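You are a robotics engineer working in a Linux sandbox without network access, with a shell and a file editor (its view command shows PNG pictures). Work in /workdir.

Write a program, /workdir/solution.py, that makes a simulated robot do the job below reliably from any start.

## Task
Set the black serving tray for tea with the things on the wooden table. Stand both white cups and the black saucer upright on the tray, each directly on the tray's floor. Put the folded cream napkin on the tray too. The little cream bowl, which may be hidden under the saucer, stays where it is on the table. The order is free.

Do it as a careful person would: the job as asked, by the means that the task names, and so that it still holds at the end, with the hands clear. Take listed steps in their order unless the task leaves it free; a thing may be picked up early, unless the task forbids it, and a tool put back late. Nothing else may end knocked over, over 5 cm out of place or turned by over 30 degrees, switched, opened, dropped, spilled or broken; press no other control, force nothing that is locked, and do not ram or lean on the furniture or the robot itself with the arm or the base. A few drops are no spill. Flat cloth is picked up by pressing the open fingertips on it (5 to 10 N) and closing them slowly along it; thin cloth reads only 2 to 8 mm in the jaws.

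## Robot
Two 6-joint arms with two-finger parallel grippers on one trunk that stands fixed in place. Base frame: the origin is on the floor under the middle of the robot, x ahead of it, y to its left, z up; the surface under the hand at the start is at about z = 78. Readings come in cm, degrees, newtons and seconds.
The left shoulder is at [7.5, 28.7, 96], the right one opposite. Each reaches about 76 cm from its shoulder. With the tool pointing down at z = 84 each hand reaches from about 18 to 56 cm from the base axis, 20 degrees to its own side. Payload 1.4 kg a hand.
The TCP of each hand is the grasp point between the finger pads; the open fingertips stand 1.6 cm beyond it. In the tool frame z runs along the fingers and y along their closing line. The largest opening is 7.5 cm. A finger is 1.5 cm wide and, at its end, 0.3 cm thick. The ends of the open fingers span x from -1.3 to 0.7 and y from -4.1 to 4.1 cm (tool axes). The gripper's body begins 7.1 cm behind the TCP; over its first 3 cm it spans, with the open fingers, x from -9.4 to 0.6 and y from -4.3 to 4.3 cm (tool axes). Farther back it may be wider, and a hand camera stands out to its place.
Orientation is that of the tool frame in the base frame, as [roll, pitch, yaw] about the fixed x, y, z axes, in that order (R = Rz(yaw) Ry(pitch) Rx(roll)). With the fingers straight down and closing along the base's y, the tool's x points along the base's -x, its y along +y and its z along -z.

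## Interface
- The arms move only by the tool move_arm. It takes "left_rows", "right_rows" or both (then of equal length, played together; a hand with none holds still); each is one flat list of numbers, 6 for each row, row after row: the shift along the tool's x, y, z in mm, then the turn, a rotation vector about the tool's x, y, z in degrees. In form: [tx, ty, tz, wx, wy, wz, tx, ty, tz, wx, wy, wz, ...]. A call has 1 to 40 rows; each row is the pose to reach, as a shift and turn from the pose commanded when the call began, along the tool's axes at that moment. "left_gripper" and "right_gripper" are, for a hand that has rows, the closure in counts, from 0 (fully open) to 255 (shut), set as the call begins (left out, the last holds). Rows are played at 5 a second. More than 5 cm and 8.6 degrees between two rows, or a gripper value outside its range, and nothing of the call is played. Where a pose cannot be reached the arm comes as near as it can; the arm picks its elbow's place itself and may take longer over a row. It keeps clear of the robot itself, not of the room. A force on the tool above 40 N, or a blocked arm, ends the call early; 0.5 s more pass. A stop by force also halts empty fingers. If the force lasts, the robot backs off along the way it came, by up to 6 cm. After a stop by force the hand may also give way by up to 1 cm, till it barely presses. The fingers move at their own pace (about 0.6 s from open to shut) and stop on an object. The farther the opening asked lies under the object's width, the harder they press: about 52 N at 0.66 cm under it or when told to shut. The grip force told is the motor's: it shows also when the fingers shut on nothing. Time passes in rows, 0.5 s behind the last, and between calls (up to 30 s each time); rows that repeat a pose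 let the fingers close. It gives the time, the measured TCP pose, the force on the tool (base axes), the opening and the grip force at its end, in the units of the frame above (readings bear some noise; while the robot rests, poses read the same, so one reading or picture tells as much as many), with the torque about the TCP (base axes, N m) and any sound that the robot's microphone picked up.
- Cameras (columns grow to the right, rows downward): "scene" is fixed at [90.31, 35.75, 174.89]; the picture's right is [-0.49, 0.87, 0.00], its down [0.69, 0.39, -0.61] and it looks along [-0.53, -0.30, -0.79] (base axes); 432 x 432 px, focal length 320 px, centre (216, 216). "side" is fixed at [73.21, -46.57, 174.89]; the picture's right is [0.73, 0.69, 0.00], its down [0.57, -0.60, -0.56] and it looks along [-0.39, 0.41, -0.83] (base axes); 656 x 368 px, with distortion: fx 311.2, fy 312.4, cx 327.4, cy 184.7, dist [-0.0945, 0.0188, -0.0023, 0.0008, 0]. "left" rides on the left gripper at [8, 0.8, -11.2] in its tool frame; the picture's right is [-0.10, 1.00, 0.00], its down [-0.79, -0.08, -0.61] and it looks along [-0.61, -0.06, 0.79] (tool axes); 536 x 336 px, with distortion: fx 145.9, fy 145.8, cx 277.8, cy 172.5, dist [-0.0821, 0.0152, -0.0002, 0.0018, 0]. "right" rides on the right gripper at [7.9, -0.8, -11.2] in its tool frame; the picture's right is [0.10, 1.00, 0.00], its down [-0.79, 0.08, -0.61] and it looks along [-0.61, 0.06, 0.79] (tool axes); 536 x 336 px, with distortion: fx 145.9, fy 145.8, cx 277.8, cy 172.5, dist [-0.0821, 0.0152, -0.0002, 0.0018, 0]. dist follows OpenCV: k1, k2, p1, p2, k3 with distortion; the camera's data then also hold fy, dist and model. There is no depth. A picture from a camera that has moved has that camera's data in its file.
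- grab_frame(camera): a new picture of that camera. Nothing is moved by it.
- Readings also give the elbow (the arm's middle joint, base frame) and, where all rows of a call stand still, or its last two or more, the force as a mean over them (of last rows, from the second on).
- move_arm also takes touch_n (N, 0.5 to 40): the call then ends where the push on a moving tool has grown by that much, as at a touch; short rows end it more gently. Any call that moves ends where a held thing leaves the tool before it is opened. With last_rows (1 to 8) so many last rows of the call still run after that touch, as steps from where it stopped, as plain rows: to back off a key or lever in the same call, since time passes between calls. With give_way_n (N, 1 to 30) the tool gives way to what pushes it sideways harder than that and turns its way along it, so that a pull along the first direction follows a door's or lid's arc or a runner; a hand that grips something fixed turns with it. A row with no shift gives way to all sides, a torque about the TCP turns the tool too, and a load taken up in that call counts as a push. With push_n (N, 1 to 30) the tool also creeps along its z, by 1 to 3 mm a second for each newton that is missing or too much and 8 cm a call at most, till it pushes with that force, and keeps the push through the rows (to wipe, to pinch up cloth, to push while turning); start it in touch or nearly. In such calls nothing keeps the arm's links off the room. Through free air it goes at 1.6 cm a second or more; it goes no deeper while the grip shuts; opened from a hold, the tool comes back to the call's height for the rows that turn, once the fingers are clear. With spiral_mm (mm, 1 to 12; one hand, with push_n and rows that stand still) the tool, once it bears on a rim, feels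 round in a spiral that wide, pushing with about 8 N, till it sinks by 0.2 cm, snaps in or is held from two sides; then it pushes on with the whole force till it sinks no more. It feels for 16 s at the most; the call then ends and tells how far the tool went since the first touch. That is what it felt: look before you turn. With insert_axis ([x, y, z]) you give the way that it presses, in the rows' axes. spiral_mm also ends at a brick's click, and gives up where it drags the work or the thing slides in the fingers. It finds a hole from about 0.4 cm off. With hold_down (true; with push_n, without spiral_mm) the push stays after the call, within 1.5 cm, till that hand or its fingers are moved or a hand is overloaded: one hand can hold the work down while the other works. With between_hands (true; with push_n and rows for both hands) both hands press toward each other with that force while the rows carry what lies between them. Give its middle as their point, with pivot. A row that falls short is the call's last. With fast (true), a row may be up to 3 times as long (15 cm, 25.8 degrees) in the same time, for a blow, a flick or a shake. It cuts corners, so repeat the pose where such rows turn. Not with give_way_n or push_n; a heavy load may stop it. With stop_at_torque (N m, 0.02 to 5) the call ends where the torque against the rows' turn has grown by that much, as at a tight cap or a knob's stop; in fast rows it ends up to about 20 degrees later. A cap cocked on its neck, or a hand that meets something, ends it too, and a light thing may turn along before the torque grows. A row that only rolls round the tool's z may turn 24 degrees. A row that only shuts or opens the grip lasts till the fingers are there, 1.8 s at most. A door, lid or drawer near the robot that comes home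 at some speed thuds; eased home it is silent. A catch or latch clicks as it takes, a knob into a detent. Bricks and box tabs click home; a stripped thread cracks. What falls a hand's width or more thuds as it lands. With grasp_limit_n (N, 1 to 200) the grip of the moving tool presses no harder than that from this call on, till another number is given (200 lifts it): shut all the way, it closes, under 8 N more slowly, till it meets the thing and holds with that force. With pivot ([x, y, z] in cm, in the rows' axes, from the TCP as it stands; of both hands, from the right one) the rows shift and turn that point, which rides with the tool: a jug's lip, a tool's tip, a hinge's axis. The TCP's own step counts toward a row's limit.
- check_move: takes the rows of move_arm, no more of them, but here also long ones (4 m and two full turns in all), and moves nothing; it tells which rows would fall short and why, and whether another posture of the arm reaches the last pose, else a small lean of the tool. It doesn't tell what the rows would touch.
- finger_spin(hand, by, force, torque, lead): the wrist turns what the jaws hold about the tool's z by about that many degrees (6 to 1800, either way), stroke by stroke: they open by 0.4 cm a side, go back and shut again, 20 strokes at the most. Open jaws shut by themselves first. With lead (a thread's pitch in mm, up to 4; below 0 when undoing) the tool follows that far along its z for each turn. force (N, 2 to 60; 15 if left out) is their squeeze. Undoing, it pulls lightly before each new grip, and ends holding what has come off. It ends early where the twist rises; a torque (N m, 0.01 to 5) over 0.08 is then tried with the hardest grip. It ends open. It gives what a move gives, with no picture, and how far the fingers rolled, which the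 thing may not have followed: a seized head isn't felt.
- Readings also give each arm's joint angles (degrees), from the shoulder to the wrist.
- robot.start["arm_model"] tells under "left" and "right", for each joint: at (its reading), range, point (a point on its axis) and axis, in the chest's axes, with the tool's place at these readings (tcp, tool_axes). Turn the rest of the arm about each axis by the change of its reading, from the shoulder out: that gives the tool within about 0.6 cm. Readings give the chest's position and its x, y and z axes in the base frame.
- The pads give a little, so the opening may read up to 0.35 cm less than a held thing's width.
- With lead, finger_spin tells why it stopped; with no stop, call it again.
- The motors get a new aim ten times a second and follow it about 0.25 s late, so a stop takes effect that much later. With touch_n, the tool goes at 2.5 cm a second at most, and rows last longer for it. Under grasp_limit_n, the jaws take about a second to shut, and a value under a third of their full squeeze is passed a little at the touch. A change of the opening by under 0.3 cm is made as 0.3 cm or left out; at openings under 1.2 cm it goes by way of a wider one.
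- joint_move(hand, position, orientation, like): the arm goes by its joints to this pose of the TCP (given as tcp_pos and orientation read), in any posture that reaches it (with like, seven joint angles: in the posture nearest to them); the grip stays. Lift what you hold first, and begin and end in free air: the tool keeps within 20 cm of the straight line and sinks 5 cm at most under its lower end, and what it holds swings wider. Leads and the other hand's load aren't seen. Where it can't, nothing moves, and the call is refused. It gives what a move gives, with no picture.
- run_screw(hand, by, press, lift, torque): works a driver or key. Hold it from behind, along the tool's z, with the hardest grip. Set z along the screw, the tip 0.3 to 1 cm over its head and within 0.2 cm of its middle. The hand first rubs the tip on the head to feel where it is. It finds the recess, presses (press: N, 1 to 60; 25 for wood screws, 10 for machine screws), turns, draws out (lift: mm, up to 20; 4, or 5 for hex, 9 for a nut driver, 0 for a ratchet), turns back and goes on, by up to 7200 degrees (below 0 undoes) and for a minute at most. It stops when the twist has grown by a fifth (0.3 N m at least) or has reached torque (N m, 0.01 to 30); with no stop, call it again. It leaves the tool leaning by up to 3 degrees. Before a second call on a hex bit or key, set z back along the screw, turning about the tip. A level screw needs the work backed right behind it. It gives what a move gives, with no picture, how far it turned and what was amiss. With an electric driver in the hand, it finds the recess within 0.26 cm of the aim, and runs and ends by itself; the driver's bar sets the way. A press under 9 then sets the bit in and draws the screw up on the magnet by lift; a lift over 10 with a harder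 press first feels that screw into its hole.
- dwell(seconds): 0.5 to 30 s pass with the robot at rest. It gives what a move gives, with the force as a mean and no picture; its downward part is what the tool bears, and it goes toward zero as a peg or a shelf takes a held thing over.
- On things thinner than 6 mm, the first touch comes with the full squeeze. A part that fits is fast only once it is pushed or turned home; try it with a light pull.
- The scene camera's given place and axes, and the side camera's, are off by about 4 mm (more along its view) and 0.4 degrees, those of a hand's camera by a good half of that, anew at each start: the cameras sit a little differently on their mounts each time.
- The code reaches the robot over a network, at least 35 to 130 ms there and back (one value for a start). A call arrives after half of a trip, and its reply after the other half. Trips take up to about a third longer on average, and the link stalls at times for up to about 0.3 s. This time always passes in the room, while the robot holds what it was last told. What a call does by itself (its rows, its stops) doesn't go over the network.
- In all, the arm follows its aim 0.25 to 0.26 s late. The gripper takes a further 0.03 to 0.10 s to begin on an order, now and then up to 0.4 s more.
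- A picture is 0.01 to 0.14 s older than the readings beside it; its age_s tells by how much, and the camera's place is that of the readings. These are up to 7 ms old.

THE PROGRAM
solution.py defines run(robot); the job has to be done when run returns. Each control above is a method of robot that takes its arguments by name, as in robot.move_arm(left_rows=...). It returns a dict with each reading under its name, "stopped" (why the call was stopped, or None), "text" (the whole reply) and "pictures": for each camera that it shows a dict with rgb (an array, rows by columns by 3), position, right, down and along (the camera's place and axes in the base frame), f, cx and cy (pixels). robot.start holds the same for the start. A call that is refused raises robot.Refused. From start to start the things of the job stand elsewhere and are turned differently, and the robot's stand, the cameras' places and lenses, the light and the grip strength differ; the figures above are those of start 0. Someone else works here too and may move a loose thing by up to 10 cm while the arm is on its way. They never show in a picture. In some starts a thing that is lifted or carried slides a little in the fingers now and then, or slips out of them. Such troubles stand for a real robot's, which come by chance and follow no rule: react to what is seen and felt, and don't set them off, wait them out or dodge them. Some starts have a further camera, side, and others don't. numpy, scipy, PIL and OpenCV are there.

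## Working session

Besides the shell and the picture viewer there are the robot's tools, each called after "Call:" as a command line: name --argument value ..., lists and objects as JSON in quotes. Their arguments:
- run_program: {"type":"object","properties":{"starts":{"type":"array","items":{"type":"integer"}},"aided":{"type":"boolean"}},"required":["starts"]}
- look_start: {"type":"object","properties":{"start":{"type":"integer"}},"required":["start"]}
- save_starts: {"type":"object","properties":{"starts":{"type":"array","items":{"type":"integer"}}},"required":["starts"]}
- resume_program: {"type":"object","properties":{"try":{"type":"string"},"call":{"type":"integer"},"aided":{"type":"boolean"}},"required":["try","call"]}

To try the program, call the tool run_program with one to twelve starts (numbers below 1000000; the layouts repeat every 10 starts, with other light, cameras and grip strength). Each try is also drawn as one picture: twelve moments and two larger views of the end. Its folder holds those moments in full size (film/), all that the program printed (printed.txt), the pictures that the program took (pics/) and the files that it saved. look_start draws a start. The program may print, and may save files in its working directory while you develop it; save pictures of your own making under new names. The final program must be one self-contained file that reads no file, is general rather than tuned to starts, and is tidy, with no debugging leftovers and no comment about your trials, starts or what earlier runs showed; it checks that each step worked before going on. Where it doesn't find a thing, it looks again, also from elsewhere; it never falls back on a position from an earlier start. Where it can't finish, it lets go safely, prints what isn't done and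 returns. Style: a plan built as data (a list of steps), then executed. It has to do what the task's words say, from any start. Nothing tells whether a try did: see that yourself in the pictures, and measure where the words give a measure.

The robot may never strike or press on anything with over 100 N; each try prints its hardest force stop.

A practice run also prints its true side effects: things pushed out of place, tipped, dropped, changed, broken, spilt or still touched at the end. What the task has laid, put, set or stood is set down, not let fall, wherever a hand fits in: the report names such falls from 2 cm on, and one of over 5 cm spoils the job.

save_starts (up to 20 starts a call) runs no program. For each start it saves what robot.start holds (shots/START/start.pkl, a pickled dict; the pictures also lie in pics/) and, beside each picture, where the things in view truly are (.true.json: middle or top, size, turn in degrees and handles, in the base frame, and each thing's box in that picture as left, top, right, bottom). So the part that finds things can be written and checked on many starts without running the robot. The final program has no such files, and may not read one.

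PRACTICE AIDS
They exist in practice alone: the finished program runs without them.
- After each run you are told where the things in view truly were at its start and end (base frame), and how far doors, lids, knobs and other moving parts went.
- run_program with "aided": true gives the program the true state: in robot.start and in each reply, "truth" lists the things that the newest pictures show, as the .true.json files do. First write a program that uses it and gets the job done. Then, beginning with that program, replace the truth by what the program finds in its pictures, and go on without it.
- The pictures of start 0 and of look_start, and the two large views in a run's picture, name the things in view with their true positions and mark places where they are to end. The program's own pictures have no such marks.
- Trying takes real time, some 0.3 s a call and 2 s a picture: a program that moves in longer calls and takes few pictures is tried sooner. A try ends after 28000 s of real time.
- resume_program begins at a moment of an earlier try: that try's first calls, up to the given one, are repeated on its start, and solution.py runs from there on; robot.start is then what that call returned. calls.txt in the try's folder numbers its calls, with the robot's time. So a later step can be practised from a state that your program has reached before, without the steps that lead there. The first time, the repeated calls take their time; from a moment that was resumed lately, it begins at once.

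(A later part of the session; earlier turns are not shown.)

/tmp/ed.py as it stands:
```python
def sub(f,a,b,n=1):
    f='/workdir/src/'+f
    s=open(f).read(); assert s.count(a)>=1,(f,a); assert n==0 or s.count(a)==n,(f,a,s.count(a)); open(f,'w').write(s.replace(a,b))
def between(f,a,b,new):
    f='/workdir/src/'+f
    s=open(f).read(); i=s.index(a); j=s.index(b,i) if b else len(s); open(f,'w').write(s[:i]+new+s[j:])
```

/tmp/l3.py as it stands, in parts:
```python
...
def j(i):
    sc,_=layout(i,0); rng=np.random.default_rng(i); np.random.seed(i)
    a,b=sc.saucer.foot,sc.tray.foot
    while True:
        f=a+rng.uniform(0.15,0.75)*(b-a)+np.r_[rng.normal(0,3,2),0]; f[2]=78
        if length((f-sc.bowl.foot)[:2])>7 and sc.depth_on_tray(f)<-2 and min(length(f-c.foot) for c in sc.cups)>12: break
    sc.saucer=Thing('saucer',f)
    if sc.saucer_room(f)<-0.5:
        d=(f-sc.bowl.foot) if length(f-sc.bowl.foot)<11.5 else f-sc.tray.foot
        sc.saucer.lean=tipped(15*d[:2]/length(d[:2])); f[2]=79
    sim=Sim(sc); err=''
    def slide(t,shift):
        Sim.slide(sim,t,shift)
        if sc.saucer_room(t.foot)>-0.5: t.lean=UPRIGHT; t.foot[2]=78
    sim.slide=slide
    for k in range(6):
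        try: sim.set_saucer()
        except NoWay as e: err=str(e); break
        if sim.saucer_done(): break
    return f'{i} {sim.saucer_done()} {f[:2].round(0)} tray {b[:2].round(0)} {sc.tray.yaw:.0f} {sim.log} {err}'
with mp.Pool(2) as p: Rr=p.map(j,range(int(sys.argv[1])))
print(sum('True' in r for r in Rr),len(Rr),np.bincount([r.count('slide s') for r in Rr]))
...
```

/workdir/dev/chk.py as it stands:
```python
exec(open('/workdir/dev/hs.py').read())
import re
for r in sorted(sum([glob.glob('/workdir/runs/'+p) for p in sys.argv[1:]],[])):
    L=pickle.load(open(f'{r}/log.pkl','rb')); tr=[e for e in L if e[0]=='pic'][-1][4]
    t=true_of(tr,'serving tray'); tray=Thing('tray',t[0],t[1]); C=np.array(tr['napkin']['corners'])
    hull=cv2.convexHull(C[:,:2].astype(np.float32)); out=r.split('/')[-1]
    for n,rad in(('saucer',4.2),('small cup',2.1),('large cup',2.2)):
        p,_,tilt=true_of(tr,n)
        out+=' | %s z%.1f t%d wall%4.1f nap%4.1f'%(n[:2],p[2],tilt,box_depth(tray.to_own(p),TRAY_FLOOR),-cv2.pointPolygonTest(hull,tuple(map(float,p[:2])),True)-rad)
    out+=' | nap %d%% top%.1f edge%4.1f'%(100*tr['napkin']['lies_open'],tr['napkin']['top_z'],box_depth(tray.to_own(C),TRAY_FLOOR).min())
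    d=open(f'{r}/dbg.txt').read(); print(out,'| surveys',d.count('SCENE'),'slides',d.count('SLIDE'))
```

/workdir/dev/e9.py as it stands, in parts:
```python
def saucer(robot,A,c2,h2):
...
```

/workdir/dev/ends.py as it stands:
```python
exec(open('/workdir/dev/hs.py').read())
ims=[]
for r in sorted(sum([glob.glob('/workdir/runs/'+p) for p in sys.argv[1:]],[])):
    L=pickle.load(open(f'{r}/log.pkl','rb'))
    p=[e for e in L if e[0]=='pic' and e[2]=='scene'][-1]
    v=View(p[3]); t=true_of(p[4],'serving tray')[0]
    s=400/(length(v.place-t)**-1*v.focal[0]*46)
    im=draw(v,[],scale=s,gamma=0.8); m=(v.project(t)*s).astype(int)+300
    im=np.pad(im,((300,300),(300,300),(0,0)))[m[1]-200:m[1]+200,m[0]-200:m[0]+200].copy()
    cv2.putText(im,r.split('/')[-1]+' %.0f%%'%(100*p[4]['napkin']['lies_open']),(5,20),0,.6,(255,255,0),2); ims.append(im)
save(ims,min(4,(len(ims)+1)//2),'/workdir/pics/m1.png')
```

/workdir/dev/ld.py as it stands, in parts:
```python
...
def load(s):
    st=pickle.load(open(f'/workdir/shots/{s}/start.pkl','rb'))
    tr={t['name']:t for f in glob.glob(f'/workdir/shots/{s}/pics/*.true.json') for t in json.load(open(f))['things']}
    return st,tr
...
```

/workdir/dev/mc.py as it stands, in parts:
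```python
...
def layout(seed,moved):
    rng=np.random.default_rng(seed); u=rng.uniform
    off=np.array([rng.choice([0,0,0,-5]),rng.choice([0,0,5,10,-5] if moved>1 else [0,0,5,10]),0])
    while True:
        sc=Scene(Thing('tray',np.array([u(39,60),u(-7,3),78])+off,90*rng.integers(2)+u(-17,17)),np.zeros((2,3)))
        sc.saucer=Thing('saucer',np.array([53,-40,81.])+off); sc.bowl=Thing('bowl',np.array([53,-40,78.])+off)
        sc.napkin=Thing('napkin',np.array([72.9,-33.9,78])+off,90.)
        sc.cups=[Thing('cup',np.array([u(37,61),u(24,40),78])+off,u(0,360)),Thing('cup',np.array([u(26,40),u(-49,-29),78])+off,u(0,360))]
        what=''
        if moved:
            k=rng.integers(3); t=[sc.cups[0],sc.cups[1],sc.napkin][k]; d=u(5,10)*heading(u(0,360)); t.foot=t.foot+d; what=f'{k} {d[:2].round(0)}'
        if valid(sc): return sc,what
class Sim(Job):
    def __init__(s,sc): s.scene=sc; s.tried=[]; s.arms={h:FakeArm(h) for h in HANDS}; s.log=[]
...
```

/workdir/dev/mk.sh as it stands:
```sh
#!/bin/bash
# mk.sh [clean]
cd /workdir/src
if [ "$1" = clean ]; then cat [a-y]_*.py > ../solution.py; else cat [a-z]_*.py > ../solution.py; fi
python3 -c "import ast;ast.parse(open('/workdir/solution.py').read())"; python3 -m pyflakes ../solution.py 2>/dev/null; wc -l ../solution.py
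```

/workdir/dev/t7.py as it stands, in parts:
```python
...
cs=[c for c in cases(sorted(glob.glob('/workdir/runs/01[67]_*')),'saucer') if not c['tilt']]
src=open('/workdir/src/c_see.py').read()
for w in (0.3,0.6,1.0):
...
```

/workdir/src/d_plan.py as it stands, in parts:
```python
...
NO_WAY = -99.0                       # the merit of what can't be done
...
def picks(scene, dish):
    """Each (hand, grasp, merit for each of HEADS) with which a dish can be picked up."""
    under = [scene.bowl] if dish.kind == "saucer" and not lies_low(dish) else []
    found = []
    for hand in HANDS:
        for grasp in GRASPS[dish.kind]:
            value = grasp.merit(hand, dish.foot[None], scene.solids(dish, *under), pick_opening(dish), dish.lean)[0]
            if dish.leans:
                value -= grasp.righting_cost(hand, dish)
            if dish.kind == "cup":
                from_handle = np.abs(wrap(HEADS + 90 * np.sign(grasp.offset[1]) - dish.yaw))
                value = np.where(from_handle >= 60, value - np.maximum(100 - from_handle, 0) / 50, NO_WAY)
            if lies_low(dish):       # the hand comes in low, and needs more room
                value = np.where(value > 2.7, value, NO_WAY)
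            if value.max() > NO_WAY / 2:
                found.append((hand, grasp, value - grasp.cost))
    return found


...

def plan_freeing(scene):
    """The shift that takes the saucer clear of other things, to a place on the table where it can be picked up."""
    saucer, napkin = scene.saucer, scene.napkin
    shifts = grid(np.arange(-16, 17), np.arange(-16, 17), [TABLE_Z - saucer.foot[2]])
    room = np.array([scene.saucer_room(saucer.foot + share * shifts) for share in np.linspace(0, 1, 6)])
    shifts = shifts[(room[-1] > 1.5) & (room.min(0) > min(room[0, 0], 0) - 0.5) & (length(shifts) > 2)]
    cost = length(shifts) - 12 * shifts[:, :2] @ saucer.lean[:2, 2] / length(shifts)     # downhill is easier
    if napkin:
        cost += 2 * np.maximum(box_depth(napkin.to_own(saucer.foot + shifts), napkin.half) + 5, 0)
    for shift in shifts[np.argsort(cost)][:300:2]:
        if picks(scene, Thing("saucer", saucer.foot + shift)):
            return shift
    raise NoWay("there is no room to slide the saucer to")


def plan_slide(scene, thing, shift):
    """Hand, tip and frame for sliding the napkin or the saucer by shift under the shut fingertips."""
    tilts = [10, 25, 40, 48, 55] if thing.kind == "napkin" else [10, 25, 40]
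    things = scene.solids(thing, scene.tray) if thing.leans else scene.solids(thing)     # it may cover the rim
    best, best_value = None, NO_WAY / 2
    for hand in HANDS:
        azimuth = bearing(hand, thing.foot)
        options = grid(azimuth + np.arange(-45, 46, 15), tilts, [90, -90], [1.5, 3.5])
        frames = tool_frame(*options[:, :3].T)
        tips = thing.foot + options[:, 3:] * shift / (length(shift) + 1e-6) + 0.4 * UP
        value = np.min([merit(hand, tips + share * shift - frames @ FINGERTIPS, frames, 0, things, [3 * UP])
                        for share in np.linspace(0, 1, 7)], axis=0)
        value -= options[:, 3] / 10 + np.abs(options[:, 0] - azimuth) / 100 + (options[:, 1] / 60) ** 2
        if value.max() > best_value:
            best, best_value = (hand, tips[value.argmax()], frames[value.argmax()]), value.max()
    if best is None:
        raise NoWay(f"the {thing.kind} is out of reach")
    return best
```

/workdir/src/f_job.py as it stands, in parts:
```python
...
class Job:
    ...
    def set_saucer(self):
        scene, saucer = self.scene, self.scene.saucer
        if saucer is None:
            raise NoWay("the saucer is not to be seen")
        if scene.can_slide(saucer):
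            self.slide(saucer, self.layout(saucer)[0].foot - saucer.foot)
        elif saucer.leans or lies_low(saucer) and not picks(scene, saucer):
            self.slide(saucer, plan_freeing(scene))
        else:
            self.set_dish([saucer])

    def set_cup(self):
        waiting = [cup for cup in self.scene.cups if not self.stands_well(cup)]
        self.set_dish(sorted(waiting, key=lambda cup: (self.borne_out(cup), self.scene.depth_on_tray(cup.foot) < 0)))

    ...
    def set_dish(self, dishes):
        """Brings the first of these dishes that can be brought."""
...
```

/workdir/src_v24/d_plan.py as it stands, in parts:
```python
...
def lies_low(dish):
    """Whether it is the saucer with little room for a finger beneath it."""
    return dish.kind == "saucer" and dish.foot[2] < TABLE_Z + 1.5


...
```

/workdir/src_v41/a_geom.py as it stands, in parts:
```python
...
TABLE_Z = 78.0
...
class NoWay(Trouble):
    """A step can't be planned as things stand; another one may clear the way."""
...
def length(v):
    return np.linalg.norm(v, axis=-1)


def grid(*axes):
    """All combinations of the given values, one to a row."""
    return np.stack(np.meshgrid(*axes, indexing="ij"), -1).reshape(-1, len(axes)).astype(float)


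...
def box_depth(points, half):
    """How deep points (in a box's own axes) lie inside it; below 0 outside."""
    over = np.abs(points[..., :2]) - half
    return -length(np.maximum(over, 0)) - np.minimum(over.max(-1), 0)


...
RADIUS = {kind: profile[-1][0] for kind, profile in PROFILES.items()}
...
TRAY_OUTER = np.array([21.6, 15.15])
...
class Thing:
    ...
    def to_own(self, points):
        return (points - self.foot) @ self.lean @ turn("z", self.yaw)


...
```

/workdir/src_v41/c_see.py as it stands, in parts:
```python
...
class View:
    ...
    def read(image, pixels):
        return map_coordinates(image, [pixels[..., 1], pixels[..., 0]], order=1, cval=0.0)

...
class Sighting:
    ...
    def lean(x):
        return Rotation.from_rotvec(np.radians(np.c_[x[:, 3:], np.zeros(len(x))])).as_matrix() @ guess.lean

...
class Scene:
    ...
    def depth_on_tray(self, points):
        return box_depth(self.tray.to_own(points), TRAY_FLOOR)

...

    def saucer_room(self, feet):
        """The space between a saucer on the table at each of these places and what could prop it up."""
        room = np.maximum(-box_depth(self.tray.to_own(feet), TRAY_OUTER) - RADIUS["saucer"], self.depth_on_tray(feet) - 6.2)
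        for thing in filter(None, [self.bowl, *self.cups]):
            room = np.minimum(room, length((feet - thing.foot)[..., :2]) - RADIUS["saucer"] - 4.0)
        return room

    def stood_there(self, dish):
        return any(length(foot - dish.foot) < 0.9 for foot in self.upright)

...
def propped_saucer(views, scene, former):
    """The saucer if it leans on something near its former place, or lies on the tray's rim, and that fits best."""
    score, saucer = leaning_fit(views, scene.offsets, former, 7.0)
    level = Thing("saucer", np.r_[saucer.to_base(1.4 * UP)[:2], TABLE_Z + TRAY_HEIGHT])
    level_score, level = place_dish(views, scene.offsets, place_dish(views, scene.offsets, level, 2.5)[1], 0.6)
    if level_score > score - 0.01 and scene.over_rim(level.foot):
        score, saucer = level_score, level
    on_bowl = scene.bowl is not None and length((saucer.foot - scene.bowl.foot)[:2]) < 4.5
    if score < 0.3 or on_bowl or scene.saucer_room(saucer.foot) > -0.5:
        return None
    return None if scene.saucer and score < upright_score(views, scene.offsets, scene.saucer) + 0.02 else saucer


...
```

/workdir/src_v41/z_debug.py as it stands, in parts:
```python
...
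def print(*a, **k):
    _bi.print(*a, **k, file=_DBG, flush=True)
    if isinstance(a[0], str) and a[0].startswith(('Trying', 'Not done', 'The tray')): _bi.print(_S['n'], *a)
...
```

```bash
cd /workdir; export OMP_NUM_THREADS=1 OPENBLAS_NUM_THREADS=1; sed -i 's/value > 2.7, value/value > -9, value/' src/d_plan.py; timeout 400 python3 /tmp/l3.py 100; sed -i 's/value > -9, value/value > 2.7, value/' src/d_plan.py
cat > /tmp/l4.py <<'E'
s=open('/tmp/l3.py').read().split("with mp.Pool")[0].replace("    sim=Sim(sc); err=''","    return sc\n    sim=Sim(sc); err=''")
exec(s)
for i in (24,34,43,46,74,97):
    scene=j(i); saucer=scene.saucer
    shifts = grid(np.arange(-24, 25), np.arange(-24, 25), [TABLE_Z - saucer.foot[2]])
    room = np.array([scene.saucer_room(saucer.foot + share * shifts) for share in np.linspace(0, 1, 6)])
    ok=(room[-1] > 1.5) & (room.min(0) > min(room[0, 0], 0) - 0.5) & (length(shifts) > 2)
    S=shifts[ok]; S=S[np.argsort(length(S))]
    good=[s for s in S[::3] if picks(scene,Thing('saucer',saucer.foot+s))]
    print(i,saucer.foot.round(1),saucer.lean[:,2].round(2),'bowl',scene.bowl.foot,'cup',scene.cups[1].foot.round(0),'room0',room[0,0].round(1),'n',len(S),'good',len(good),good[:3])
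E
python3 /tmp/l4.py
```

```text
99 100 [19 76  5]
97 False [ 48. -25.] tray [48.  3.] 79 [] there is no room to slide the saucer to
[0.2 0.3 0.3 0.4 0.5 0.9 0.9 0.9 1.  1.  1.1 1.1 1.2 1.2 1.3 1.3 1.3 1.3 1.4 1.4 1.4 1.5 1.6 1.7 1.7]
24 [ 52.1 -30.   79. ] [-0.02  0.26  0.97] bowl [ 53. -40.  78.] cup [ 36. -33.  78.] room0 -1.5 n 185 good 14 [array([18.,  5., -1.]), array([21., -5., -1.]), array([22.,  0., -1.])]
34 [ 49.9 -26.9  78. ] [0. 0. 1.] bowl [ 53. -40.  78.] cup [ 33. -30.  78.] room0 -0.3 n 99 good 13 [array([21., -8.,  0.]), array([21., -9.,  0.]), array([23., -3.,  0.])]
43 [ 48.  -18.8  79. ] [ 0.11 -0.23  0.97] bowl [ 53. -35.  78.] cup [ 32. -35.  78.] room0 -5.3 n 173 good 41 [array([21., -8., -1.]), array([22., -6., -1.]), array([21., -9., -1.])]
46 [ 43.  -15.6  79. ] [ 0.03 -0.26  0.97] bowl [ 53. -30.  78.] cup [ 33. -24.  78.] room0 -1.4 n 99 good 3 [array([23., -6., -1.]), array([24., -5., -1.]), array([24., -7., -1.])]
74 [ 45.7 -10.8  79. ] [ 0.02 -0.26  0.97] bowl [ 53. -30.  78.] cup [ 38. -27.  78.] room0 -5.3 n 189 good 49 [array([ 0., 22., -1.]), array([-2., 22., -1.]), array([-3., 22., -1.])]
97 [ 48.1 -25.5  79. ] [-0.12  0.23  0.97] bowl [ 53. -35.  78.] cup [ 31. -30.  78.] room0 -0.9 n 3 good 1 [array([-19., -22.,  -1.])]
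```

```bash
cd /workdir; export OMP_NUM_THREADS=1 OPENBLAS_NUM_THREADS=1; python3 - <<'E'
exec(open('/tmp/ed.py').read())
sub('d_plan.py','''            if lies_low(dish):       # the hand comes in low, and needs more room
                value = np.where(value > 2.7, value, NO_WAY)
''','')
between('d_plan.py','def plan_freeing','def plan_slide','''def plan_freeing(scene):
    """The shift that takes the saucer clear of other things, to where it is easy to pick up; none may be needed."""
    def ease(dish):
        return max((value.max() for _, _, value in picks(scene, dish)), default=NO_WAY)

    saucer, napkin = scene.saucer, scene.napkin
    shifts = grid(np.arange(-16, 17), np.arange(-16, 17), [TABLE_Z - saucer.foot[2]])
    room = np.array([scene.saucer_room(saucer.foot + share * shifts) for share in np.linspace(0, 1, 6)])
    shifts = shifts[(room[-1] > 1.5) & (room.min(0) > min(room[0, 0], 0) - 0.5) & (length(shifts) > 2)]
    cost = length(shifts) - 12 * shifts[:, :2] @ saucer.lean[:2, 2] / length(shifts)     # downhill is easier
    if napkin:
        cost += 2 * np.maximum(box_depth(napkin.to_own(saucer.foot + shifts), napkin.half) + 5, 0)
    best, best_value = np.zeros(3), NO_WAY if saucer.leans else ease(saucer) + 0.6
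    for shift in shifts[np.argsort(cost)][:300:2]:
        if best_value > 3.2:
            break
        value = ease(Thing("saucer", saucer.foot + shift))
        if value > best_value + 0.2:
            best, best_value = shift, value
    if best_value < NO_WAY / 2:
        raise NoWay("there is no room to slide the saucer to")
    return best


''')
between('f_job.py','''        elif saucer.leans or lies_low(saucer) and not picks''','''    def set_cup''','''            return
        shift = plan_freeing(scene) if lies_low(saucer) else np.zeros(3)
        if shift.any():
            self.slide(saucer, shift)
        else:
            self.set_dish([saucer])

''')
E
sed -n '/def set_saucer/,/def set_cup/p' src/f_job.py; time timeout 500 python3 /tmp/l3.py 100;  python3 /tmp/t307.py
```

```text
    def set_saucer(self):
        scene, saucer = self.scene, self.scene.saucer
        if saucer is None:
            raise NoWay("the saucer is not to be seen")
        if scene.can_slide(saucer):
            self.slide(saucer, self.layout(saucer)[0].foot - saucer.foot)
            return
        shift = plan_freeing(scene) if lies_low(saucer) else np.zeros(3)
        if shift.any():
            self.slide(saucer, shift)
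        else:
            self.set_dish([saucer])

    def set_cup(self):
99 100 [17 72 11]
97 False [ 48. -25.] tray [48.  3.] 79 [] there is no room to slide the saucer to
[1.  1.1 1.3 1.3 1.3 1.5 1.5 1.5 1.6 1.7 1.7 1.8 1.8 1.9 1.9 1.9 2.  2.  2.1 2.1 2.2 2.2 2.2 2.3 2.3]
004_scene saucer [ 53.2 -39.2  81. ] [0. 0. 1.] bowl [ 53.2 -39.2  78. ] tray [41.7 -4.9 78. ] 85 [array([43.8, 28.6, 78. ]), array([ 32.8, -35.3,  78. ])]
025_scene saucer [ 57.1 -26.5  79.6] [ 0.23 -0.27  0.93] bowl [ 52.9 -39.7  78. ] tray [41.9 -5.2 78. ] 85 [array([43.8, 28.4, 78. ]), array([ 32.8, -35.5,  78. ])]
free [  9.   -16.    -1.64]
041_scene saucer [ 62.9 -31.2  78. ] [0. 0. 1.] bowl [ 52.9 -39.6  78. ] tray [41.7 -5.  78. ] 84 [array([43.8, 28.5, 78. ]), array([ 32.8, -35.3,  78. ])]
right [-0.  1. -0.] 0.0 2.25 bowl 0.92 tray 2.51 slack 23.4
053_scene saucer [ 62.9 -31.4  78. ] [0. 0. 1.] bowl [ 52.9 -39.6  78. ] tray [41.7 -5.  78. ] 85 [array([43.8, 28.6, 78. ]), array([ 32.8, -35.3,  78. ])]
right [-0.  1. -0.] 0.0 2.06 bowl 0.71 tray 2.81 slack 23.5
right [-0.  1. -0.] 348.0 1.5 bowl 2.65 tray 0.37 slack 16.6
real	1m5.269s
user	1m53.903s
sys	0m12.529s
```

```bash
cd /workdir; export OMP_NUM_THREADS=1 OPENBLAS_NUM_THREADS=1; python3 - <<'E'
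exec(open('/tmp/ed.py').read())
between('c_see.py','    def saucer_room','    def stood_there','''    def saucer_room(self, feet):
        """The space between a saucer on the table at these places and each thing (first axis) that could prop it up."""
        tray = np.maximum(-box_depth(self.tray.to_own(feet), TRAY_OUTER) - RADIUS["saucer"], self.depth_on_tray(feet) - 6.2)
        return np.array([tray] + [length((feet - thing.foot)[..., :2]) - RADIUS["saucer"] - 4.0
                                  for thing in (self.bowl, *self.cups) if thing])

''')
sub('c_see.py','scene.saucer_room(saucer.foot) > -0.5','scene.saucer_room(saucer.foot).min() > -0.5')
between('d_plan.py','def plan_freeing','def plan_slide','''def plan_freeing(scene):
    """The shift that takes the saucer clear of other things, to where it is easy to pick up; none may be needed."""
    def ease(dish):
        return min(max((value.max() for _, _, value in picks(scene, dish)), default=NO_WAY), 3.4)

    saucer, napkin = scene.saucer, scene.napkin
    shifts = grid(np.arange(-18, 19), np.arange(-18, 19), [TABLE_Z - saucer.foot[2]])
    room = np.array([scene.saucer_room(saucer.foot + share * shifts) for share in np.linspace(0, 1, 6)])
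    free = (room[-1] > 1.5) & (room.min(0) > np.minimum(room[0], 0) - 0.5)
    shifts = shifts[free.all(0) & (length(shifts) > 2)]
    cost = 6 + length(shifts) - 12 * shifts[:, :2] @ saucer.lean[:2, 2] / length(shifts)     # downhill is easier
    if napkin:
        cost += 2 * np.maximum(box_depth(napkin.to_own(saucer.foot + shifts), napkin.half) + 5, 0)
    options = [(NO_WAY if saucer.leans else ease(saucer), np.zeros(3))]
    options += [(ease(Thing("saucer", saucer.foot + shifts[i])) - cost[i] / 15, shifts[i]) for i in np.argsort(cost)[:300:2]]
    value, shift = max(options, key=itemgetter(0))
    if value < NO_WAY / 2:
        raise NoWay("there is no room to slide the saucer to")
    return shift


''')
E
sed -i 's/sc.saucer_room(f)</sc.saucer_room(f).min()</; s/sc.saucer_room(t.foot)>/sc.saucer_room(t.foot).min()>/' /tmp/l3.py
time timeout 500 python3 /tmp/l3.py 100; cat > /tmp/l5.py <<'E'
exec(open('/workdir/dev/hs.py').read())
for f in ('a','b'):
    s=pickle.load(open(f'/tmp/s307{f}.pkl','rb')); t0=time.time(); print(s.saucer.foot,plan_freeing(s),time.time()-t0)
print('      ',np.arange(58,75,1))
for y in range(-22,-46,-2):
    print(y,np.array([max((v.max() for _,_,v in picks(s,Thing('saucer',np.array([x,y,78.])))),default=-9)*(s.saucer_room(np.array([x,y,78.])).min()>0) for x in range(58,75)]).round(1))
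E
python3 /tmp/l5.py
```

```text
98 100 [19 78  2  1]
8 False [ 46. -32.] tray [44. -5.] 80 [] there is no room to slide the saucer to
68 True [ 49. -31.] tray [44. -6.] 80 ['slide s14', 'slide s8', 'slide s7', 'sr t57 r2.6 s19>r2.9 s18 p18'] 
97 False [ 48. -25.] tray [48.  3.] 79 [] there is no room to slide the saucer to
[0.2 0.3 1.  1.1 1.1 1.2 1.3 1.4 1.5 1.5 1.5 1.6 1.7 1.7 1.7 1.8 1.8 1.9 1.9 1.9 2.  2.1 2.2 2.2 2.3]
[ 57.09 -26.52  79.64] [  9.   -13.    -1.64] 0.4568948745727539
[ 62.94 -31.38  78.  ] [0. 0. 0.] 0.44739794731140137
       [58 59 60 61 62 63 64 65 66 67 68 69 70 71 72 73 74]
-22 [ 0.   0.   0.   0.   0.  -9.  -9.  -9.  -9.  -9.  -9.   1.8  2.8  2.6  2.8  3.   3.6]
-24 [ 0.   0.   0.   0.   0.  -9.  -9.  -9.  -9.  -9.  -9.   2.   2.8  2.9  2.8  3.1  3.8]
-26 [ 0.   0.   0.   0.   0.  -9.  -9.  -9.  -9.   1.  -9.   1.8  2.1  2.5  3.   3.   2.7]
-28 [ 0.   0.   0.   0.   0.  -9.  -9.  -9.  -9.  -9.  -9.  -9.  -9.  -9.  -9.   1.9  1.9]
-30 [ 0.  0.  0.  0.  0. -9. -9. -9. -9. -9. -9. -9. -9. -9. -9. -9. -9.]
-32 [ 0.  0.  0.  0. -9. -9. -9. -9. -9. -9. -9. -9. -9. -9. -9. -9. -9.]
-34 [ 0.   0.   0.   0.   0.  -9.  -9.  -9.  -9.  -9.  -9.  -9.  -9.  -9.  -9.  -9.   0.5]
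-36 [ 0.   0.   0.   0.   0.   0.   2.1  1.3 -9.  -9.  -9.  -9.  -9.   1.8  1.8  1.6  2. ]
-38 [0.  0.  0.  0.  0.  0.  0.  2.4 2.9 2.8 2.9 3.  3.3 3.  3.  3.4 3.8]
-40 [0.  0.  0.  0.  0.  0.  0.  4.  4.  4.  4.  3.8 4.  4.  4.  4.  4. ]
-42 [0. 0. 0. 0. 0. 0. 0. 4. 4. 4. 4. 4. 4. 4. 4. 4. 4.]
-44 [0. 0. 0. 0. 0. 0. 4. 4. 4. 4. 4. 4. 4. 4. 4. 4. 4.]
real	1m29.312s
user	2m40.346s
sys	0m13.682s
```

```bash
cd /workdir; export OMP_NUM_THREADS=1 OPENBLAS_NUM_THREADS=1; python3 - <<'E'
exec(open('/tmp/ed.py').read())
sub('d_plan.py','in picks(scene, dish)), default=NO_WAY), 3.4)','in picks(replace(scene, saucer=dish), dish)), default=NO_WAY), 3.4)')
E
sed -i "s/picks(s,Thing('saucer',np.array(\[x,y,78.\])))/picks(replace(s,saucer=None),Thing('saucer',np.array([x,y,78.])))/" /tmp/l5.py;  python3 /tmp/l5.py; time timeout 500 python3 /tmp/l3.py 100
```

```text
[ 57.09 -26.52  79.64] [ 8.    7.   -1.64] 0.48915719985961914
[ 62.94 -31.38  78.  ] [ 4. 11. -0.] 0.43773794174194336
       [58 59 60 61 62 63 64 65 66 67 68 69 70 71 72 73 74]
-22 [0.  0.  0.  0.  0.  2.1 2.1 2.1 2.1 2.5 3.  3.6 4.  4.  4.  4.  4. ]
-24 [ 0.   0.   0.   0.   0.  -9.  -9.   2.   2.1  2.1  2.1  2.4  3.   3.6  4.   4.   4. ]
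-26 [ 0.   0.   0.   0.   0.  -9.  -9.  -9.  -9.   1.7  2.1  2.1  2.8  2.9  3.5  4.   4. ]
-28 [ 0.   0.   0.   0.   0.  -9.  -9.  -9.  -9.   2.   2.1  2.3  2.8  3.   3.6  4.   4. ]
-30 [ 0.   0.   0.   0.   0.   2.1 -9.  -9.  -9.   2.3  2.8  2.5  2.8  3.1  3.8  4.   4. ]
-32 [ 0.   0.   0.   0.   2.   2.1  2.3  2.1 -9.   2.5  2.9  3.2  3.2  3.2  3.9  4.   4. ]
-34 [0.  0.  0.  0.  0.  1.7 1.8 1.9 2.4 2.7 2.9 3.4 3.8 3.3 4.  4.  4. ]
-36 [0.  0.  0.  0.  0.  0.  2.4 2.7 2.7 2.8 2.9 3.5 4.  4.  4.  4.  4. ]
-38 [0.  0.  0.  0.  0.  0.  0.  2.9 3.  3.6 4.  4.  4.  4.  4.  4.  4. ]
-40 [0.  0.  0.  0.  0.  0.  0.  4.  4.  4.  4.  3.8 4.  4.  4.  4.  4. ]
-42 [0. 0. 0. 0. 0. 0. 0. 4. 4. 4. 4. 4. 4. 4. 4. 4. 4.]
-44 [0. 0. 0. 0. 0. 0. 4. 4. 4. 4. 4. 4. 4. 4. 4. 4. 4.]
98 100 [18 72  9  1]
8 False [ 46. -32.] tray [44. -5.] 80 [] there is no room to slide the saucer to
68 True [ 49. -31.] tray [44. -6.] 80 ['slide s14', 'slide s8', 'slide s4', 'sr t57 r2.8 s20>r3.6 s31 p16'] 
97 False [ 48. -25.] tray [48.  3.] 79 [] there is no room to slide the saucer to
[0.8 1.  1.  1.3 1.4 1.4 1.5 1.5 1.6 1.7 1.7 1.7 1.7 1.8 1.9 1.9 1.9 2.  2.  2.1 2.1 2.2 2.2 2.2 2.2]
real	1m31.988s
user	2m44.915s
sys	0m13.118s
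```

```bash
cd /workdir; sed -i "s/^DROPS = .*/DROPS = {'cup': 0, 'saucer': 1}; SKIP = ()/" src/z_debug.py; echo "LAY_TILTS = grid([25, 35], [20])" >> src/z_debug.py; dev/mk.sh
```

```text
1793 ../solution.py
```

Call:
run_program --starts '[242,243,244,245,246,247,248,249,250,251]' --aided true

```text
start 242: the program ran to its end; ended at 309 s after 117 calls; force stops 0; side effects: none; picture: runs/042_start242/film.png
truly, at the start (base frame, cm): saucer middle [48.0, -40.0, 82.1], turned -90.0 degrees; tray top [47.1, -0.5, 78.3], turned 14.0 degrees; small cup middle [48.3, 26.9, 81.1], turned 13.0 degrees; large cup middle [32.7, -42.9, 81.4], turned 74.0 degrees; napkin middle [67.9, -33.9, 78.2], its own corners [[66.5, -22.8, 78.1], [67.8, -23.4, 78.4], [66.4, -23.3, 78.2], [68.6, -22.9, 78.2]], 27% lying open; serving tray middle [47.1, -0.5, 79.2], turned 14.0 degrees; tasting bowl middle [48.0, -40.0, 79.5], turned -90.0 degrees
truly, at the end (base frame, cm): saucer middle [58.4, -4.3, 79.4], turned -48.0 degrees; tray top [47.1, -0.5, 78.3], turned 14.0 degrees; small cup middle [56.4, 10.8, 81.4], turned 47.0 degrees; large cup middle [41.4, -8.1, 81.7], turned 76.0 degrees; napkin middle [42.0, 4.0, 78.7], its own corners [[33.7, -3.1, 78.4], [34.8, -3.2, 78.5], [35.2, -3.8, 78.4], [33.0, -1.5, 78.6]], 25% lying open; teaspoon middle [16.5, 61.5, 86.7], turned -4.0 degrees; teaspoon middle [17.0, 66.2, 86.7], turned 3.0 degrees; tasting bowl middle [48.0, -40.0, 79.5], turned -90.0 degrees
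15 Trying to stand the saucer on the tray: LET GO at depth 3.5.
71 Trying to stand the first cup on the tray: the hand does not see the cup where it was.
117 The tray is set.

start 243: the program ran to its end; ended at 379 s after 141 calls; force stops 0; side effects: none; picture: runs/042_start243/film.png
truly, at the start (base frame, cm): saucer middle [53.0, -40.0, 82.1], turned -90.0 degrees; tray top [50.5, -3.7, 78.3], turned 1.0 degrees; small cup middle [43.0, 26.1, 81.1], turned -143.0 degrees; large cup middle [28.3, -32.3, 81.4], turned 7.0 degrees; napkin middle [72.9, -33.9, 78.2], its own corners [[71.5, -22.8, 78.1], [72.8, -23.4, 78.4], [71.4, -23.3, 78.2], [73.6, -22.9, 78.2]], 27% lying open; serving tray middle [50.5, -3.7, 79.2], turned 1.0 degrees; tasting bowl middle [53.0, -40.0, 79.5], turned -90.0 degrees
truly, at the end (base frame, cm): saucer middle [59.5, -9.1, 79.4], turned -62.0 degrees; tray top [50.5, -3.7, 78.3], turned 1.0 degrees; small cup middle [57.3, 5.3, 81.4], turned 138.0 degrees; large cup middle [44.0, -9.7, 81.7], turned 25.0 degrees; napkin middle [43.4, 2.4, 78.8], its own corners [[33.9, -2.8, 78.4], [34.4, -2.2, 79.0], [34.6, -2.9, 78.5], [33.7, -1.5, 78.5]], 24% lying open; teaspoon middle [21.5, 61.5, 86.7], turned -4.0 degrees; teaspoon middle [22.0, 66.2, 86.7], turned 3.0 degrees; tasting bowl middle [53.3, -40.7, 79.5], turned -78.0 degrees; sugar bowl lid middle [54.5, 63.5, 93.6], turned -90.0 degrees; sugar bowl middle [54.5, 63.5, 89.2], turned -90.0 degrees; tea box middle [22.0, 79.0, 125.9], turned -1.0 degrees
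16 Trying to stand the saucer on the tray: LET GO at depth -17.6.
141 The tray is set.

start 244: the program ran to its end; ended at 408 s after 152 calls; force stops 0; side effects: none; picture: runs/042_start244/film.png
truly, at the start (base frame, cm): saucer middle [53.0, -35.0, 82.1], turned -90.0 degrees; tray top [40.4, 6.2, 78.3], turned 175.0 degrees; small cup middle [58.3, 33.3, 81.1], turned -147.0 degrees; large cup middle [32.7, -26.4, 81.4], turned -37.0 degrees; napkin middle [72.9, -28.9, 78.2], its own corners [[71.5, -17.8, 78.1], [72.8, -18.4, 78.4], [71.4, -18.3, 78.2], [73.6, -17.9, 78.2]], 27% lying open; serving tray middle [40.4, 6.2, 79.2], turned 175.0 degrees; tasting bowl middle [53.0, -35.0, 79.5], turned -90.0 degrees
truly, at the end (base frame, cm): saucer middle [49.3, -0.1, 79.4], turned -69.0 degrees; tray top [40.4, 6.2, 78.3], turned 175.0 degrees; small cup middle [52.6, 11.5, 81.4], turned -109.0 degrees; large cup middle [33.4, 0.9, 81.7], turned -41.0 degrees; napkin middle [36.1, 12.9, 78.8], its own corners [[25.9, 9.3, 78.4], [26.3, 9.7, 78.7], [26.6, 8.7, 78.5], [25.8, 10.9, 78.5]], 24% lying open; teaspoon middle [21.5, 66.5, 86.7], turned -4.0 degrees; teaspoon middle [22.0, 71.2, 86.7], turned 3.0 degrees; tasting bowl middle [53.0, -35.0, 79.5], turned -90.0 degrees; sugar bowl lid middle [54.5, 68.5, 93.6], turned -90.0 degrees; sugar bowl middle [54.5, 68.5, 89.2], turned -90.0 degrees
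16 Trying to stand the saucer on the tray: LET GO at depth -2.8.
152 The tray is set.

start 245: the program ran to its end; ended at 497 s after 192 calls; force stops 0; side effects: none; picture: runs/042_start245/film.png
truly, at the start (base frame, cm): saucer middle [53.0, -40.0, 82.1], turned -90.0 degrees; tray top [52.8, -5.1, 78.3], turned -174.0 degrees; small cup middle [52.3, 26.6, 81.1], turned 104.0 degrees; large cup middle [33.0, -31.4, 81.4], turned -108.0 degrees; napkin middle [72.9, -33.9, 78.2], its own corners [[71.5, -22.8, 78.1], [72.8, -23.4, 78.4], [71.4, -23.3, 78.2], [73.6, -22.9, 78.2]], 27% lying open; serving tray middle [52.8, -5.1, 79.2], turned -174.0 degrees; tasting bowl middle [53.0, -40.0, 79.5], turned -90.0 degrees
truly, at the end (base frame, cm): saucer middle [62.1, -10.1, 79.4], turned -20.0 degrees; tray top [52.8, -5.1, 78.3], turned -174.0 degrees; small cup middle [59.8, 3.8, 81.4], turned 39.0 degrees; large cup middle [45.6, -12.3, 81.7], turned -112.0 degrees; napkin middle [44.6, 1.9, 78.8], its own corners [[35.4, -3.4, 78.4], [35.5, -2.6, 78.7], [35.8, -3.5, 78.5], [35.0, -1.9, 78.6]], 23% lying open; teaspoon middle [21.5, 61.5, 86.7], turned -4.0 degrees; teaspoon middle [22.0, 66.2, 86.7], turned 3.0 degrees; sugar bowl lid middle [54.5, 63.5, 93.6], turned -90.0 degrees; tasting bowl middle [53.0, -40.0, 79.5], turned -90.0 degrees; sugar bowl middle [54.5, 63.5, 89.2], turned -90.0 degrees
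16 Trying to stand the saucer on the tray: LET GO at depth -2.9.
135 Trying to stand the second cup on the tray: the hand does not see the cup where it was.
141 Trying to stand the second cup on the tray: the cup's handle is not where it seemed to be.
152 Trying to stand the second cup on the tray: the right arm stopped: stopped in row 6 (right hand): the held thing left the tool; the commanded pose is now the measured one.
167 Trying to stand the second cup on the tray: the right arm stopped: stopped in row 4 (right hand): the held thing left the tool; the commanded pose is now the measured one.
192 The tray is set.

start 246: the program ran to its end; ended at 306 s after 117 calls; force stops 0; side effects: none; picture: runs/042_start246/film.png
truly, at the start (base frame, cm): saucer middle [53.0, -35.0, 82.1], turned -90.0 degrees; tray top [56.3, 3.6, 78.3], turned 176.0 degrees; small cup middle [38.8, 31.5, 81.1], turned -83.0 degrees; large cup middle [32.9, -28.6, 81.4], turned 158.0 degrees; napkin middle [72.9, -28.9, 78.2], its own corners [[71.5, -17.8, 78.1], [72.8, -18.4, 78.4], [71.4, -18.3, 78.2], [73.6, -17.9, 78.2]], 27% lying open; serving tray middle [56.3, 3.6, 79.2], turned 176.0 degrees; tasting bowl middle [53.0, -35.0, 79.5], turned -90.0 degrees
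truly, at the end (base frame, cm): saucer middle [63.1, 3.7, 79.4], turned -91.0 degrees; tray top [56.3, 3.6, 78.3], turned 176.0 degrees; small cup middle [56.7, 12.6, 81.4], turned -93.0 degrees; large cup middle [57.4, -5.9, 81.7], turned -30.0 degrees; napkin middle [46.3, 5.0, 78.8], its own corners [[44.0, 15.0, 78.4], [44.4, 14.8, 78.7], [43.7, 14.8, 78.5], [45.6, 15.2, 78.6]], 22% lying open; teaspoon middle [21.5, 66.5, 86.7], turned -4.0 degrees; teaspoon middle [22.0, 71.2, 86.7], turned 3.0 degrees; tasting bowl middle [53.0, -35.0, 79.5], turned -90.0 degrees
16 Trying to stand the saucer on the tray: LET GO at depth -0.8.
117 The tray is set.

start 247: the program ran to its end; ended at 414 s after 165 calls; force stops 0; side effects: none; picture: runs/042_start247/film.png
truly, at the start (base frame, cm): saucer middle [53.0, -40.0, 82.1], turned -90.0 degrees; tray top [41.9, -5.4, 78.3], turned -95.0 degrees; small cup middle [43.8, 27.2, 81.1], turned -82.0 degrees; large cup middle [34.2, -36.4, 81.4], turned -27.0 degrees; napkin middle [72.9, -33.9, 78.2], its own corners [[71.5, -22.8, 78.1], [72.8, -23.4, 78.4], [71.4, -23.3, 78.2], [73.6, -22.9, 78.2]], 27% lying open; serving tray middle [41.9, -5.4, 79.2], turned -95.0 degrees; tasting bowl middle [53.0, -40.0, 79.5], turned -90.0 degrees
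truly, at the end (base frame, cm): saucer middle [46.9, 0.1, 79.4], turned -82.0 degrees; tray top [41.9, -5.3, 78.3], turned -95.0 degrees; small cup middle [35.7, 5.9, 81.4], turned -30.0 degrees; large cup middle [35.4, -5.4, 81.8], turned -27.0 degrees; napkin middle [39.7, -15.2, 78.8], its own corners [[29.4, -17.0, 78.4], [29.5, -17.9, 78.6], [29.6, -18.5, 78.4], [29.6, -15.2, 78.6]], 24% lying open; teaspoon middle [21.5, 61.5, 86.7], turned -4.0 degrees; teaspoon middle [22.0, 66.2, 86.7], turned 3.0 degrees; tasting bowl middle [52.9, -40.2, 79.5], turned -91.0 degrees; sugar bowl lid middle [54.5, 63.5, 93.6], turned -90.0 degrees; sugar bowl middle [54.5, 63.5, 89.2], turned -90.0 degrees; tea box middle [22.0, 79.0, 125.9], turned -1.0 degrees
16 Trying to stand the saucer on the tray: LET GO at depth -9.0.
143 Trying to stand the second cup on the tray: the hand does not see the cup where it was.
165 The tray is set.

start 248: the program ran to its end; ended at 319 s after 118 calls; force stops 0; side effects: none; picture: runs/042_start248/film.png
truly, at the start (base frame, cm): saucer middle [53.0, -40.0, 82.1], turned -90.0 degrees; tray top [58.2, -3.8, 78.3], turned -9.0 degrees; small cup middle [43.3, 36.6, 81.1], turned -170.0 degrees; large cup middle [36.5, -38.0, 81.4], turned 60.0 degrees; napkin middle [72.9, -33.9, 78.2], its own corners [[71.5, -22.8, 78.1], [72.8, -23.4, 78.4], [71.4, -23.3, 78.2], [73.6, -22.9, 78.2]], 27% lying open; serving tray middle [58.2, -3.8, 79.2], turned -9.0 degrees; tasting bowl middle [53.0, -40.0, 79.5], turned -90.0 degrees
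truly, at the end (base frame, cm): saucer middle [67.8, -7.8, 79.4], turned -49.0 degrees; tray top [58.2, -3.9, 78.3], turned -9.0 degrees; small cup middle [58.6, 4.5, 81.4], turned 145.0 degrees; large cup middle [57.0, -11.4, 81.7], turned 62.0 degrees; napkin middle [47.7, -1.5, 78.6], its own corners [[43.6, 8.9, 78.4], [44.2, 8.2, 78.9], [43.3, 8.1, 78.8], [45.3, 9.0, 78.4]], 26% lying open; teaspoon middle [21.5, 61.5, 86.7], turned -4.0 degrees; teaspoon middle [22.0, 66.2, 86.7], turned 3.0 degrees; tasting bowl middle [53.0, -40.0, 79.5], turned -90.0 degrees; sugar bowl lid middle [54.5, 63.5, 93.6], turned -90.0 degrees; sugar bowl middle [54.5, 63.5, 89.2], turned -90.0 degrees; tea box middle [22.0, 79.0, 125.9], turned -1.0 degrees
16 Trying to stand the saucer on the tray: LET GO at depth 2.4.
118 The tray is set.

start 249: the program ran to its end; ended at 376 s after 132 calls; force stops 0; side effects: none; picture: runs/042_start249/film.png
truly, at the start (base frame, cm): saucer middle [53.0, -35.0, 82.1], turned -90.0 degrees; tray top [44.6, 0.8, 78.3], turned -82.0 degrees; small cup middle [39.5, 41.7, 81.1], turned 90.0 degrees; large cup middle [27.2, -41.5, 81.4], turned 138.0 degrees; napkin middle [72.9, -28.9, 78.2], its own corners [[71.5, -17.8, 78.1], [72.8, -18.4, 78.4], [71.4, -18.3, 78.2], [73.6, -17.9, 78.2]], 27% lying open; serving tray middle [44.6, 0.8, 79.2], turned -82.0 degrees; tasting bowl middle [53.0, -35.0, 79.5], turned -90.0 degrees
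truly, at the end (base frame, cm): saucer middle [52.0, -6.8, 79.4], turned -76.0 degrees; tray top [44.6, 0.8, 78.3], turned -81.0 degrees; small cup middle [50.2, 10.8, 81.4], turned 73.0 degrees; large cup middle [37.9, -9.4, 81.7], turned 141.0 degrees; napkin middle [37.2, 6.7, 78.7], its own corners [[31.1, 15.2, 78.4], [30.8, 15.1, 78.6], [30.0, 14.5, 78.4], [33.0, 16.3, 78.5]], 26% lying open; teaspoon middle [21.5, 66.5, 86.7], turned -4.0 degrees; teaspoon middle [22.0, 71.2, 86.7], turned 3.0 degrees; tasting bowl middle [53.0, -35.0, 79.5], turned -89.0 degrees; sugar bowl lid middle [54.5, 68.5, 93.6], turned -90.0 degrees; sugar bowl middle [54.5, 68.5, 89.2], turned -90.0 degrees
15 Trying to stand the saucer on the tray: LET GO at depth -3.6.
132 The tray is set.

start 250: the program ran to its end; ended at 374 s after 135 calls; force stops 0; side effects: none; picture: runs/042_start250/film.png
truly, at the start (base frame, cm): saucer middle [53.0, -30.0, 82.1], turned -90.0 degrees; tray top [44.5, 11.0, 78.3], turned -11.0 degrees; small cup middle [42.1, 47.3, 81.1], turned 54.0 degrees; large cup middle [32.7, -29.5, 81.4], turned 135.0 degrees; napkin middle [72.9, -23.9, 78.2], its own corners [[71.5, -12.8, 78.1], [72.8, -13.4, 78.4], [71.4, -13.3, 78.2], [73.6, -12.9, 78.2]], 27% lying open; serving tray middle [44.5, 11.0, 79.2], turned -11.0 degrees; tasting bowl middle [53.0, -30.0, 79.5], turned -90.0 degrees
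truly, at the end (base frame, cm): saucer middle [54.1, 13.5, 79.4], turned -50.0 degrees; tray top [44.5, 11.0, 78.3], turned -11.0 degrees; small cup middle [38.2, 20.5, 81.4], turned 60.0 degrees; large cup middle [48.8, 2.6, 81.7], turned 155.0 degrees; napkin middle [36.0, 7.2, 78.7], its own corners [[25.7, 4.0, 78.4], [25.7, 5.1, 78.9], [25.9, 4.3, 78.6], [25.4, 6.0, 79.1]], 25% lying open; teaspoon middle [21.5, 71.5, 86.7], turned -4.0 degrees; teaspoon middle [22.0, 76.2, 86.7], turned 3.0 degrees; tasting bowl middle [53.0, -30.0, 79.5], turned -90.0 degrees; sugar bowl lid middle [54.5, 73.5, 93.6], turned -90.0 degrees
16 Trying to stand the saucer on the tray: LET GO at depth 0.1.
135 The tray is set.

start 251: the program ran to its end; ended at 338 s after 134 calls; force stops 0; side effects: none; picture: runs/042_start251/film.png
truly, at the start (base frame, cm): saucer middle [48.0, -40.0, 82.1], turned -90.0 degrees; tray top [37.9, -3.9, 78.3], turned -88.0 degrees; small cup middle [44.5, 30.2, 81.1], turned 136.0 degrees; large cup middle [28.0, -46.1, 81.4], turned 123.0 degrees; napkin middle [67.9, -33.9, 78.2], its own corners [[66.5, -22.8, 78.1], [67.8, -23.4, 78.4], [66.4, -23.3, 78.2], [68.6, -22.9, 78.2]], 27% lying open; serving tray middle [37.9, -3.9, 79.2], turned -88.0 degrees; tasting bowl middle [48.0, -40.0, 79.5], turned -90.0 degrees
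truly, at the end (base frame, cm): saucer middle [31.9, -1.3, 79.4], turned 69.0 degrees; tray top [37.9, -3.9, 78.3], turned -88.0 degrees; small cup middle [43.5, 7.5, 81.4], turned 133.0 degrees; large cup middle [31.5, -15.7, 81.7], turned 126.0 degrees; napkin middle [45.5, -9.4, 78.8], its own corners [[39.3, -1.0, 78.4], [39.8, -1.3, 78.7], [39.1, -1.6, 78.4], [41.1, -0.2, 78.5]], 23% lying open; teaspoon middle [16.5, 61.5, 86.7], turned -4.0 degrees; teaspoon middle [17.0, 66.2, 86.7], turned 3.0 degrees; tasting bowl middle [48.6, -41.6, 79.5], turned -86.0 degrees
15 Trying to stand the saucer on the tray: LET GO at depth -13.8.
134 The tray is set.
```

```bash
cd /workdir; export OMP_NUM_THREADS=1 OPENBLAS_NUM_THREADS=1; python3 dev/chk.py '042_*'; python3 dev/ends.py '042_*'; grep -h -E "FREE|SLIDE" runs/042_start24[3457]/dbg.txt | cut -c1-120
```

```text
042_start242 | sa z78.3 t0 wall 6.8 nap 5.1 | sm z78.3 t0 wall 5.3 nap 3.8 | la z78.3 t0 wall 6.1 nap 5.9 | nap 25% top80.7 edge 1.4 | surveys 7 slides 1
042_start243 | sa z78.3 t0 wall 7.7 nap 5.8 | sm z78.3 t0 wall 5.3 nap 4.3 | la z78.3 t0 wall 6.9 nap 5.7 | nap 24% top80.9 edge 0.2 | surveys 8 slides 2
042_start244 | sa z78.3 t0 wall 7.4 nap 5.0 | sm z78.3 t0 wall 4.8 nap 6.1 | la z78.3 t0 wall 8.2 nap 4.8 | nap 24% top81.3 edge 0.5 | surveys 9 slides 3
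042_start245 | sa z78.3 t0 wall 7.4 nap 7.4 | sm z78.3 t0 wall 5.9 nap 3.7 | la z78.3 t0 wall 8.1 nap 6.2 | nap 23% top80.7 edge-0.8 | surveys 13 slides 3
042_start246 | sa z78.3 t0 wall10.0 nap 6.8 | sm z78.3 t0 wall 2.9 nap 1.2 | la z78.3 t0 wall 4.5 nap 5.7 | nap 22% top81.2 edge 0.7 | surveys 7 slides 2
042_start247 | sa z78.3 t0 wall 8.8 nap 6.2 | sm z78.3 t0 wall 4.9 nap11.3 | la z78.3 t1 wall 5.6 nap-0.2 | nap 24% top80.4 edge 1.4 | surveys 11 slides 4
042_start248 | sa z78.3 t0 wall 6.7 nap11.1 | sm z78.3 t0 wall 5.5 nap 3.4 | la z78.3 t0 wall 4.4 nap 2.5 | nap 26% top79.9 edge 0.4 | surveys 7 slides 2
042_start249 | sa z78.3 t0 wall 7.2 nap 6.0 | sm z78.3 t0 wall 6.8 nap 4.9 | la z78.3 t0 wall 6.0 nap 5.6 | nap 26% top80.2 edge 1.0 | surveys 8 slides 3
042_start250 | sa z78.3 t0 wall 7.9 nap 4.9 | sm z78.3 t0 wall 6.5 nap 4.6 | la z78.3 t0 wall 5.5 nap 3.2 | nap 25% top80.4 edge-0.3 | surveys 8 slides 2
042_start251 | sa z78.3 t0 wall 7.4 nap 3.2 | sm z78.3 t0 wall 6.4 nap 4.9 | la z78.3 t0 wall 4.1 nap 6.5 | nap 23% top81.3 edge 0.6 | surveys 8 slides 2
    FREE [ 5.   5.  -1.9]
    SLIDE saucer right [ 60.  -33.2  79.4] [ 5.   5.  -1.9]
    FREE [0. 0. 0.]
    SLIDE napkin right [ 71.9 -35.1  78.4] [-10. -14.   0.]
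    FREE [ 2.  -9.  -1.5]
    SLIDE saucer right [ 52.3 -14.   79.7] [ 2.  -9.  -1.5]
    FREE [0. 0. 0.]
    SLIDE napkin right [ 71.8 -28.2  78.4] [-6.  4.  0.]
    SLIDE napkin right [31.9 14.4 78.7] [ 3.9 -2.6 -0. ]
    FREE [ 0.  -5.  -0.9]
    SLIDE saucer right [ 65.1 -25.5  79.1] [ 0.  -5.  -0.9]
    FREE [-1.  -3.  -0.5]
    SLIDE saucer right [ 65.1 -27.   78.7] [-1.  -3.  -0.5]
    FREE [0. 0. 0.]
    SLIDE napkin right [ 72.5 -35.2  78.4] [-10. -14.   0.]
    FREE [10.  12.  -1.6]
    SLIDE saucer right [ 58.9 -31.2  79.9] [10.  12.  -1.6]
    FREE [ 1.  3. -0.]
    SLIDE saucer right [ 67.1 -22.4  78.4] [ 1.  3. -0.]
    FREE [0. 2. 0.]
    SLIDE saucer right [ 67.4 -21.2  78.4] [0. 2. 0.]
    FREE [0. 0. 0.]
    SLIDE napkin right [ 72.2 -32.6  78.4] [-8.  8.  0.]
```

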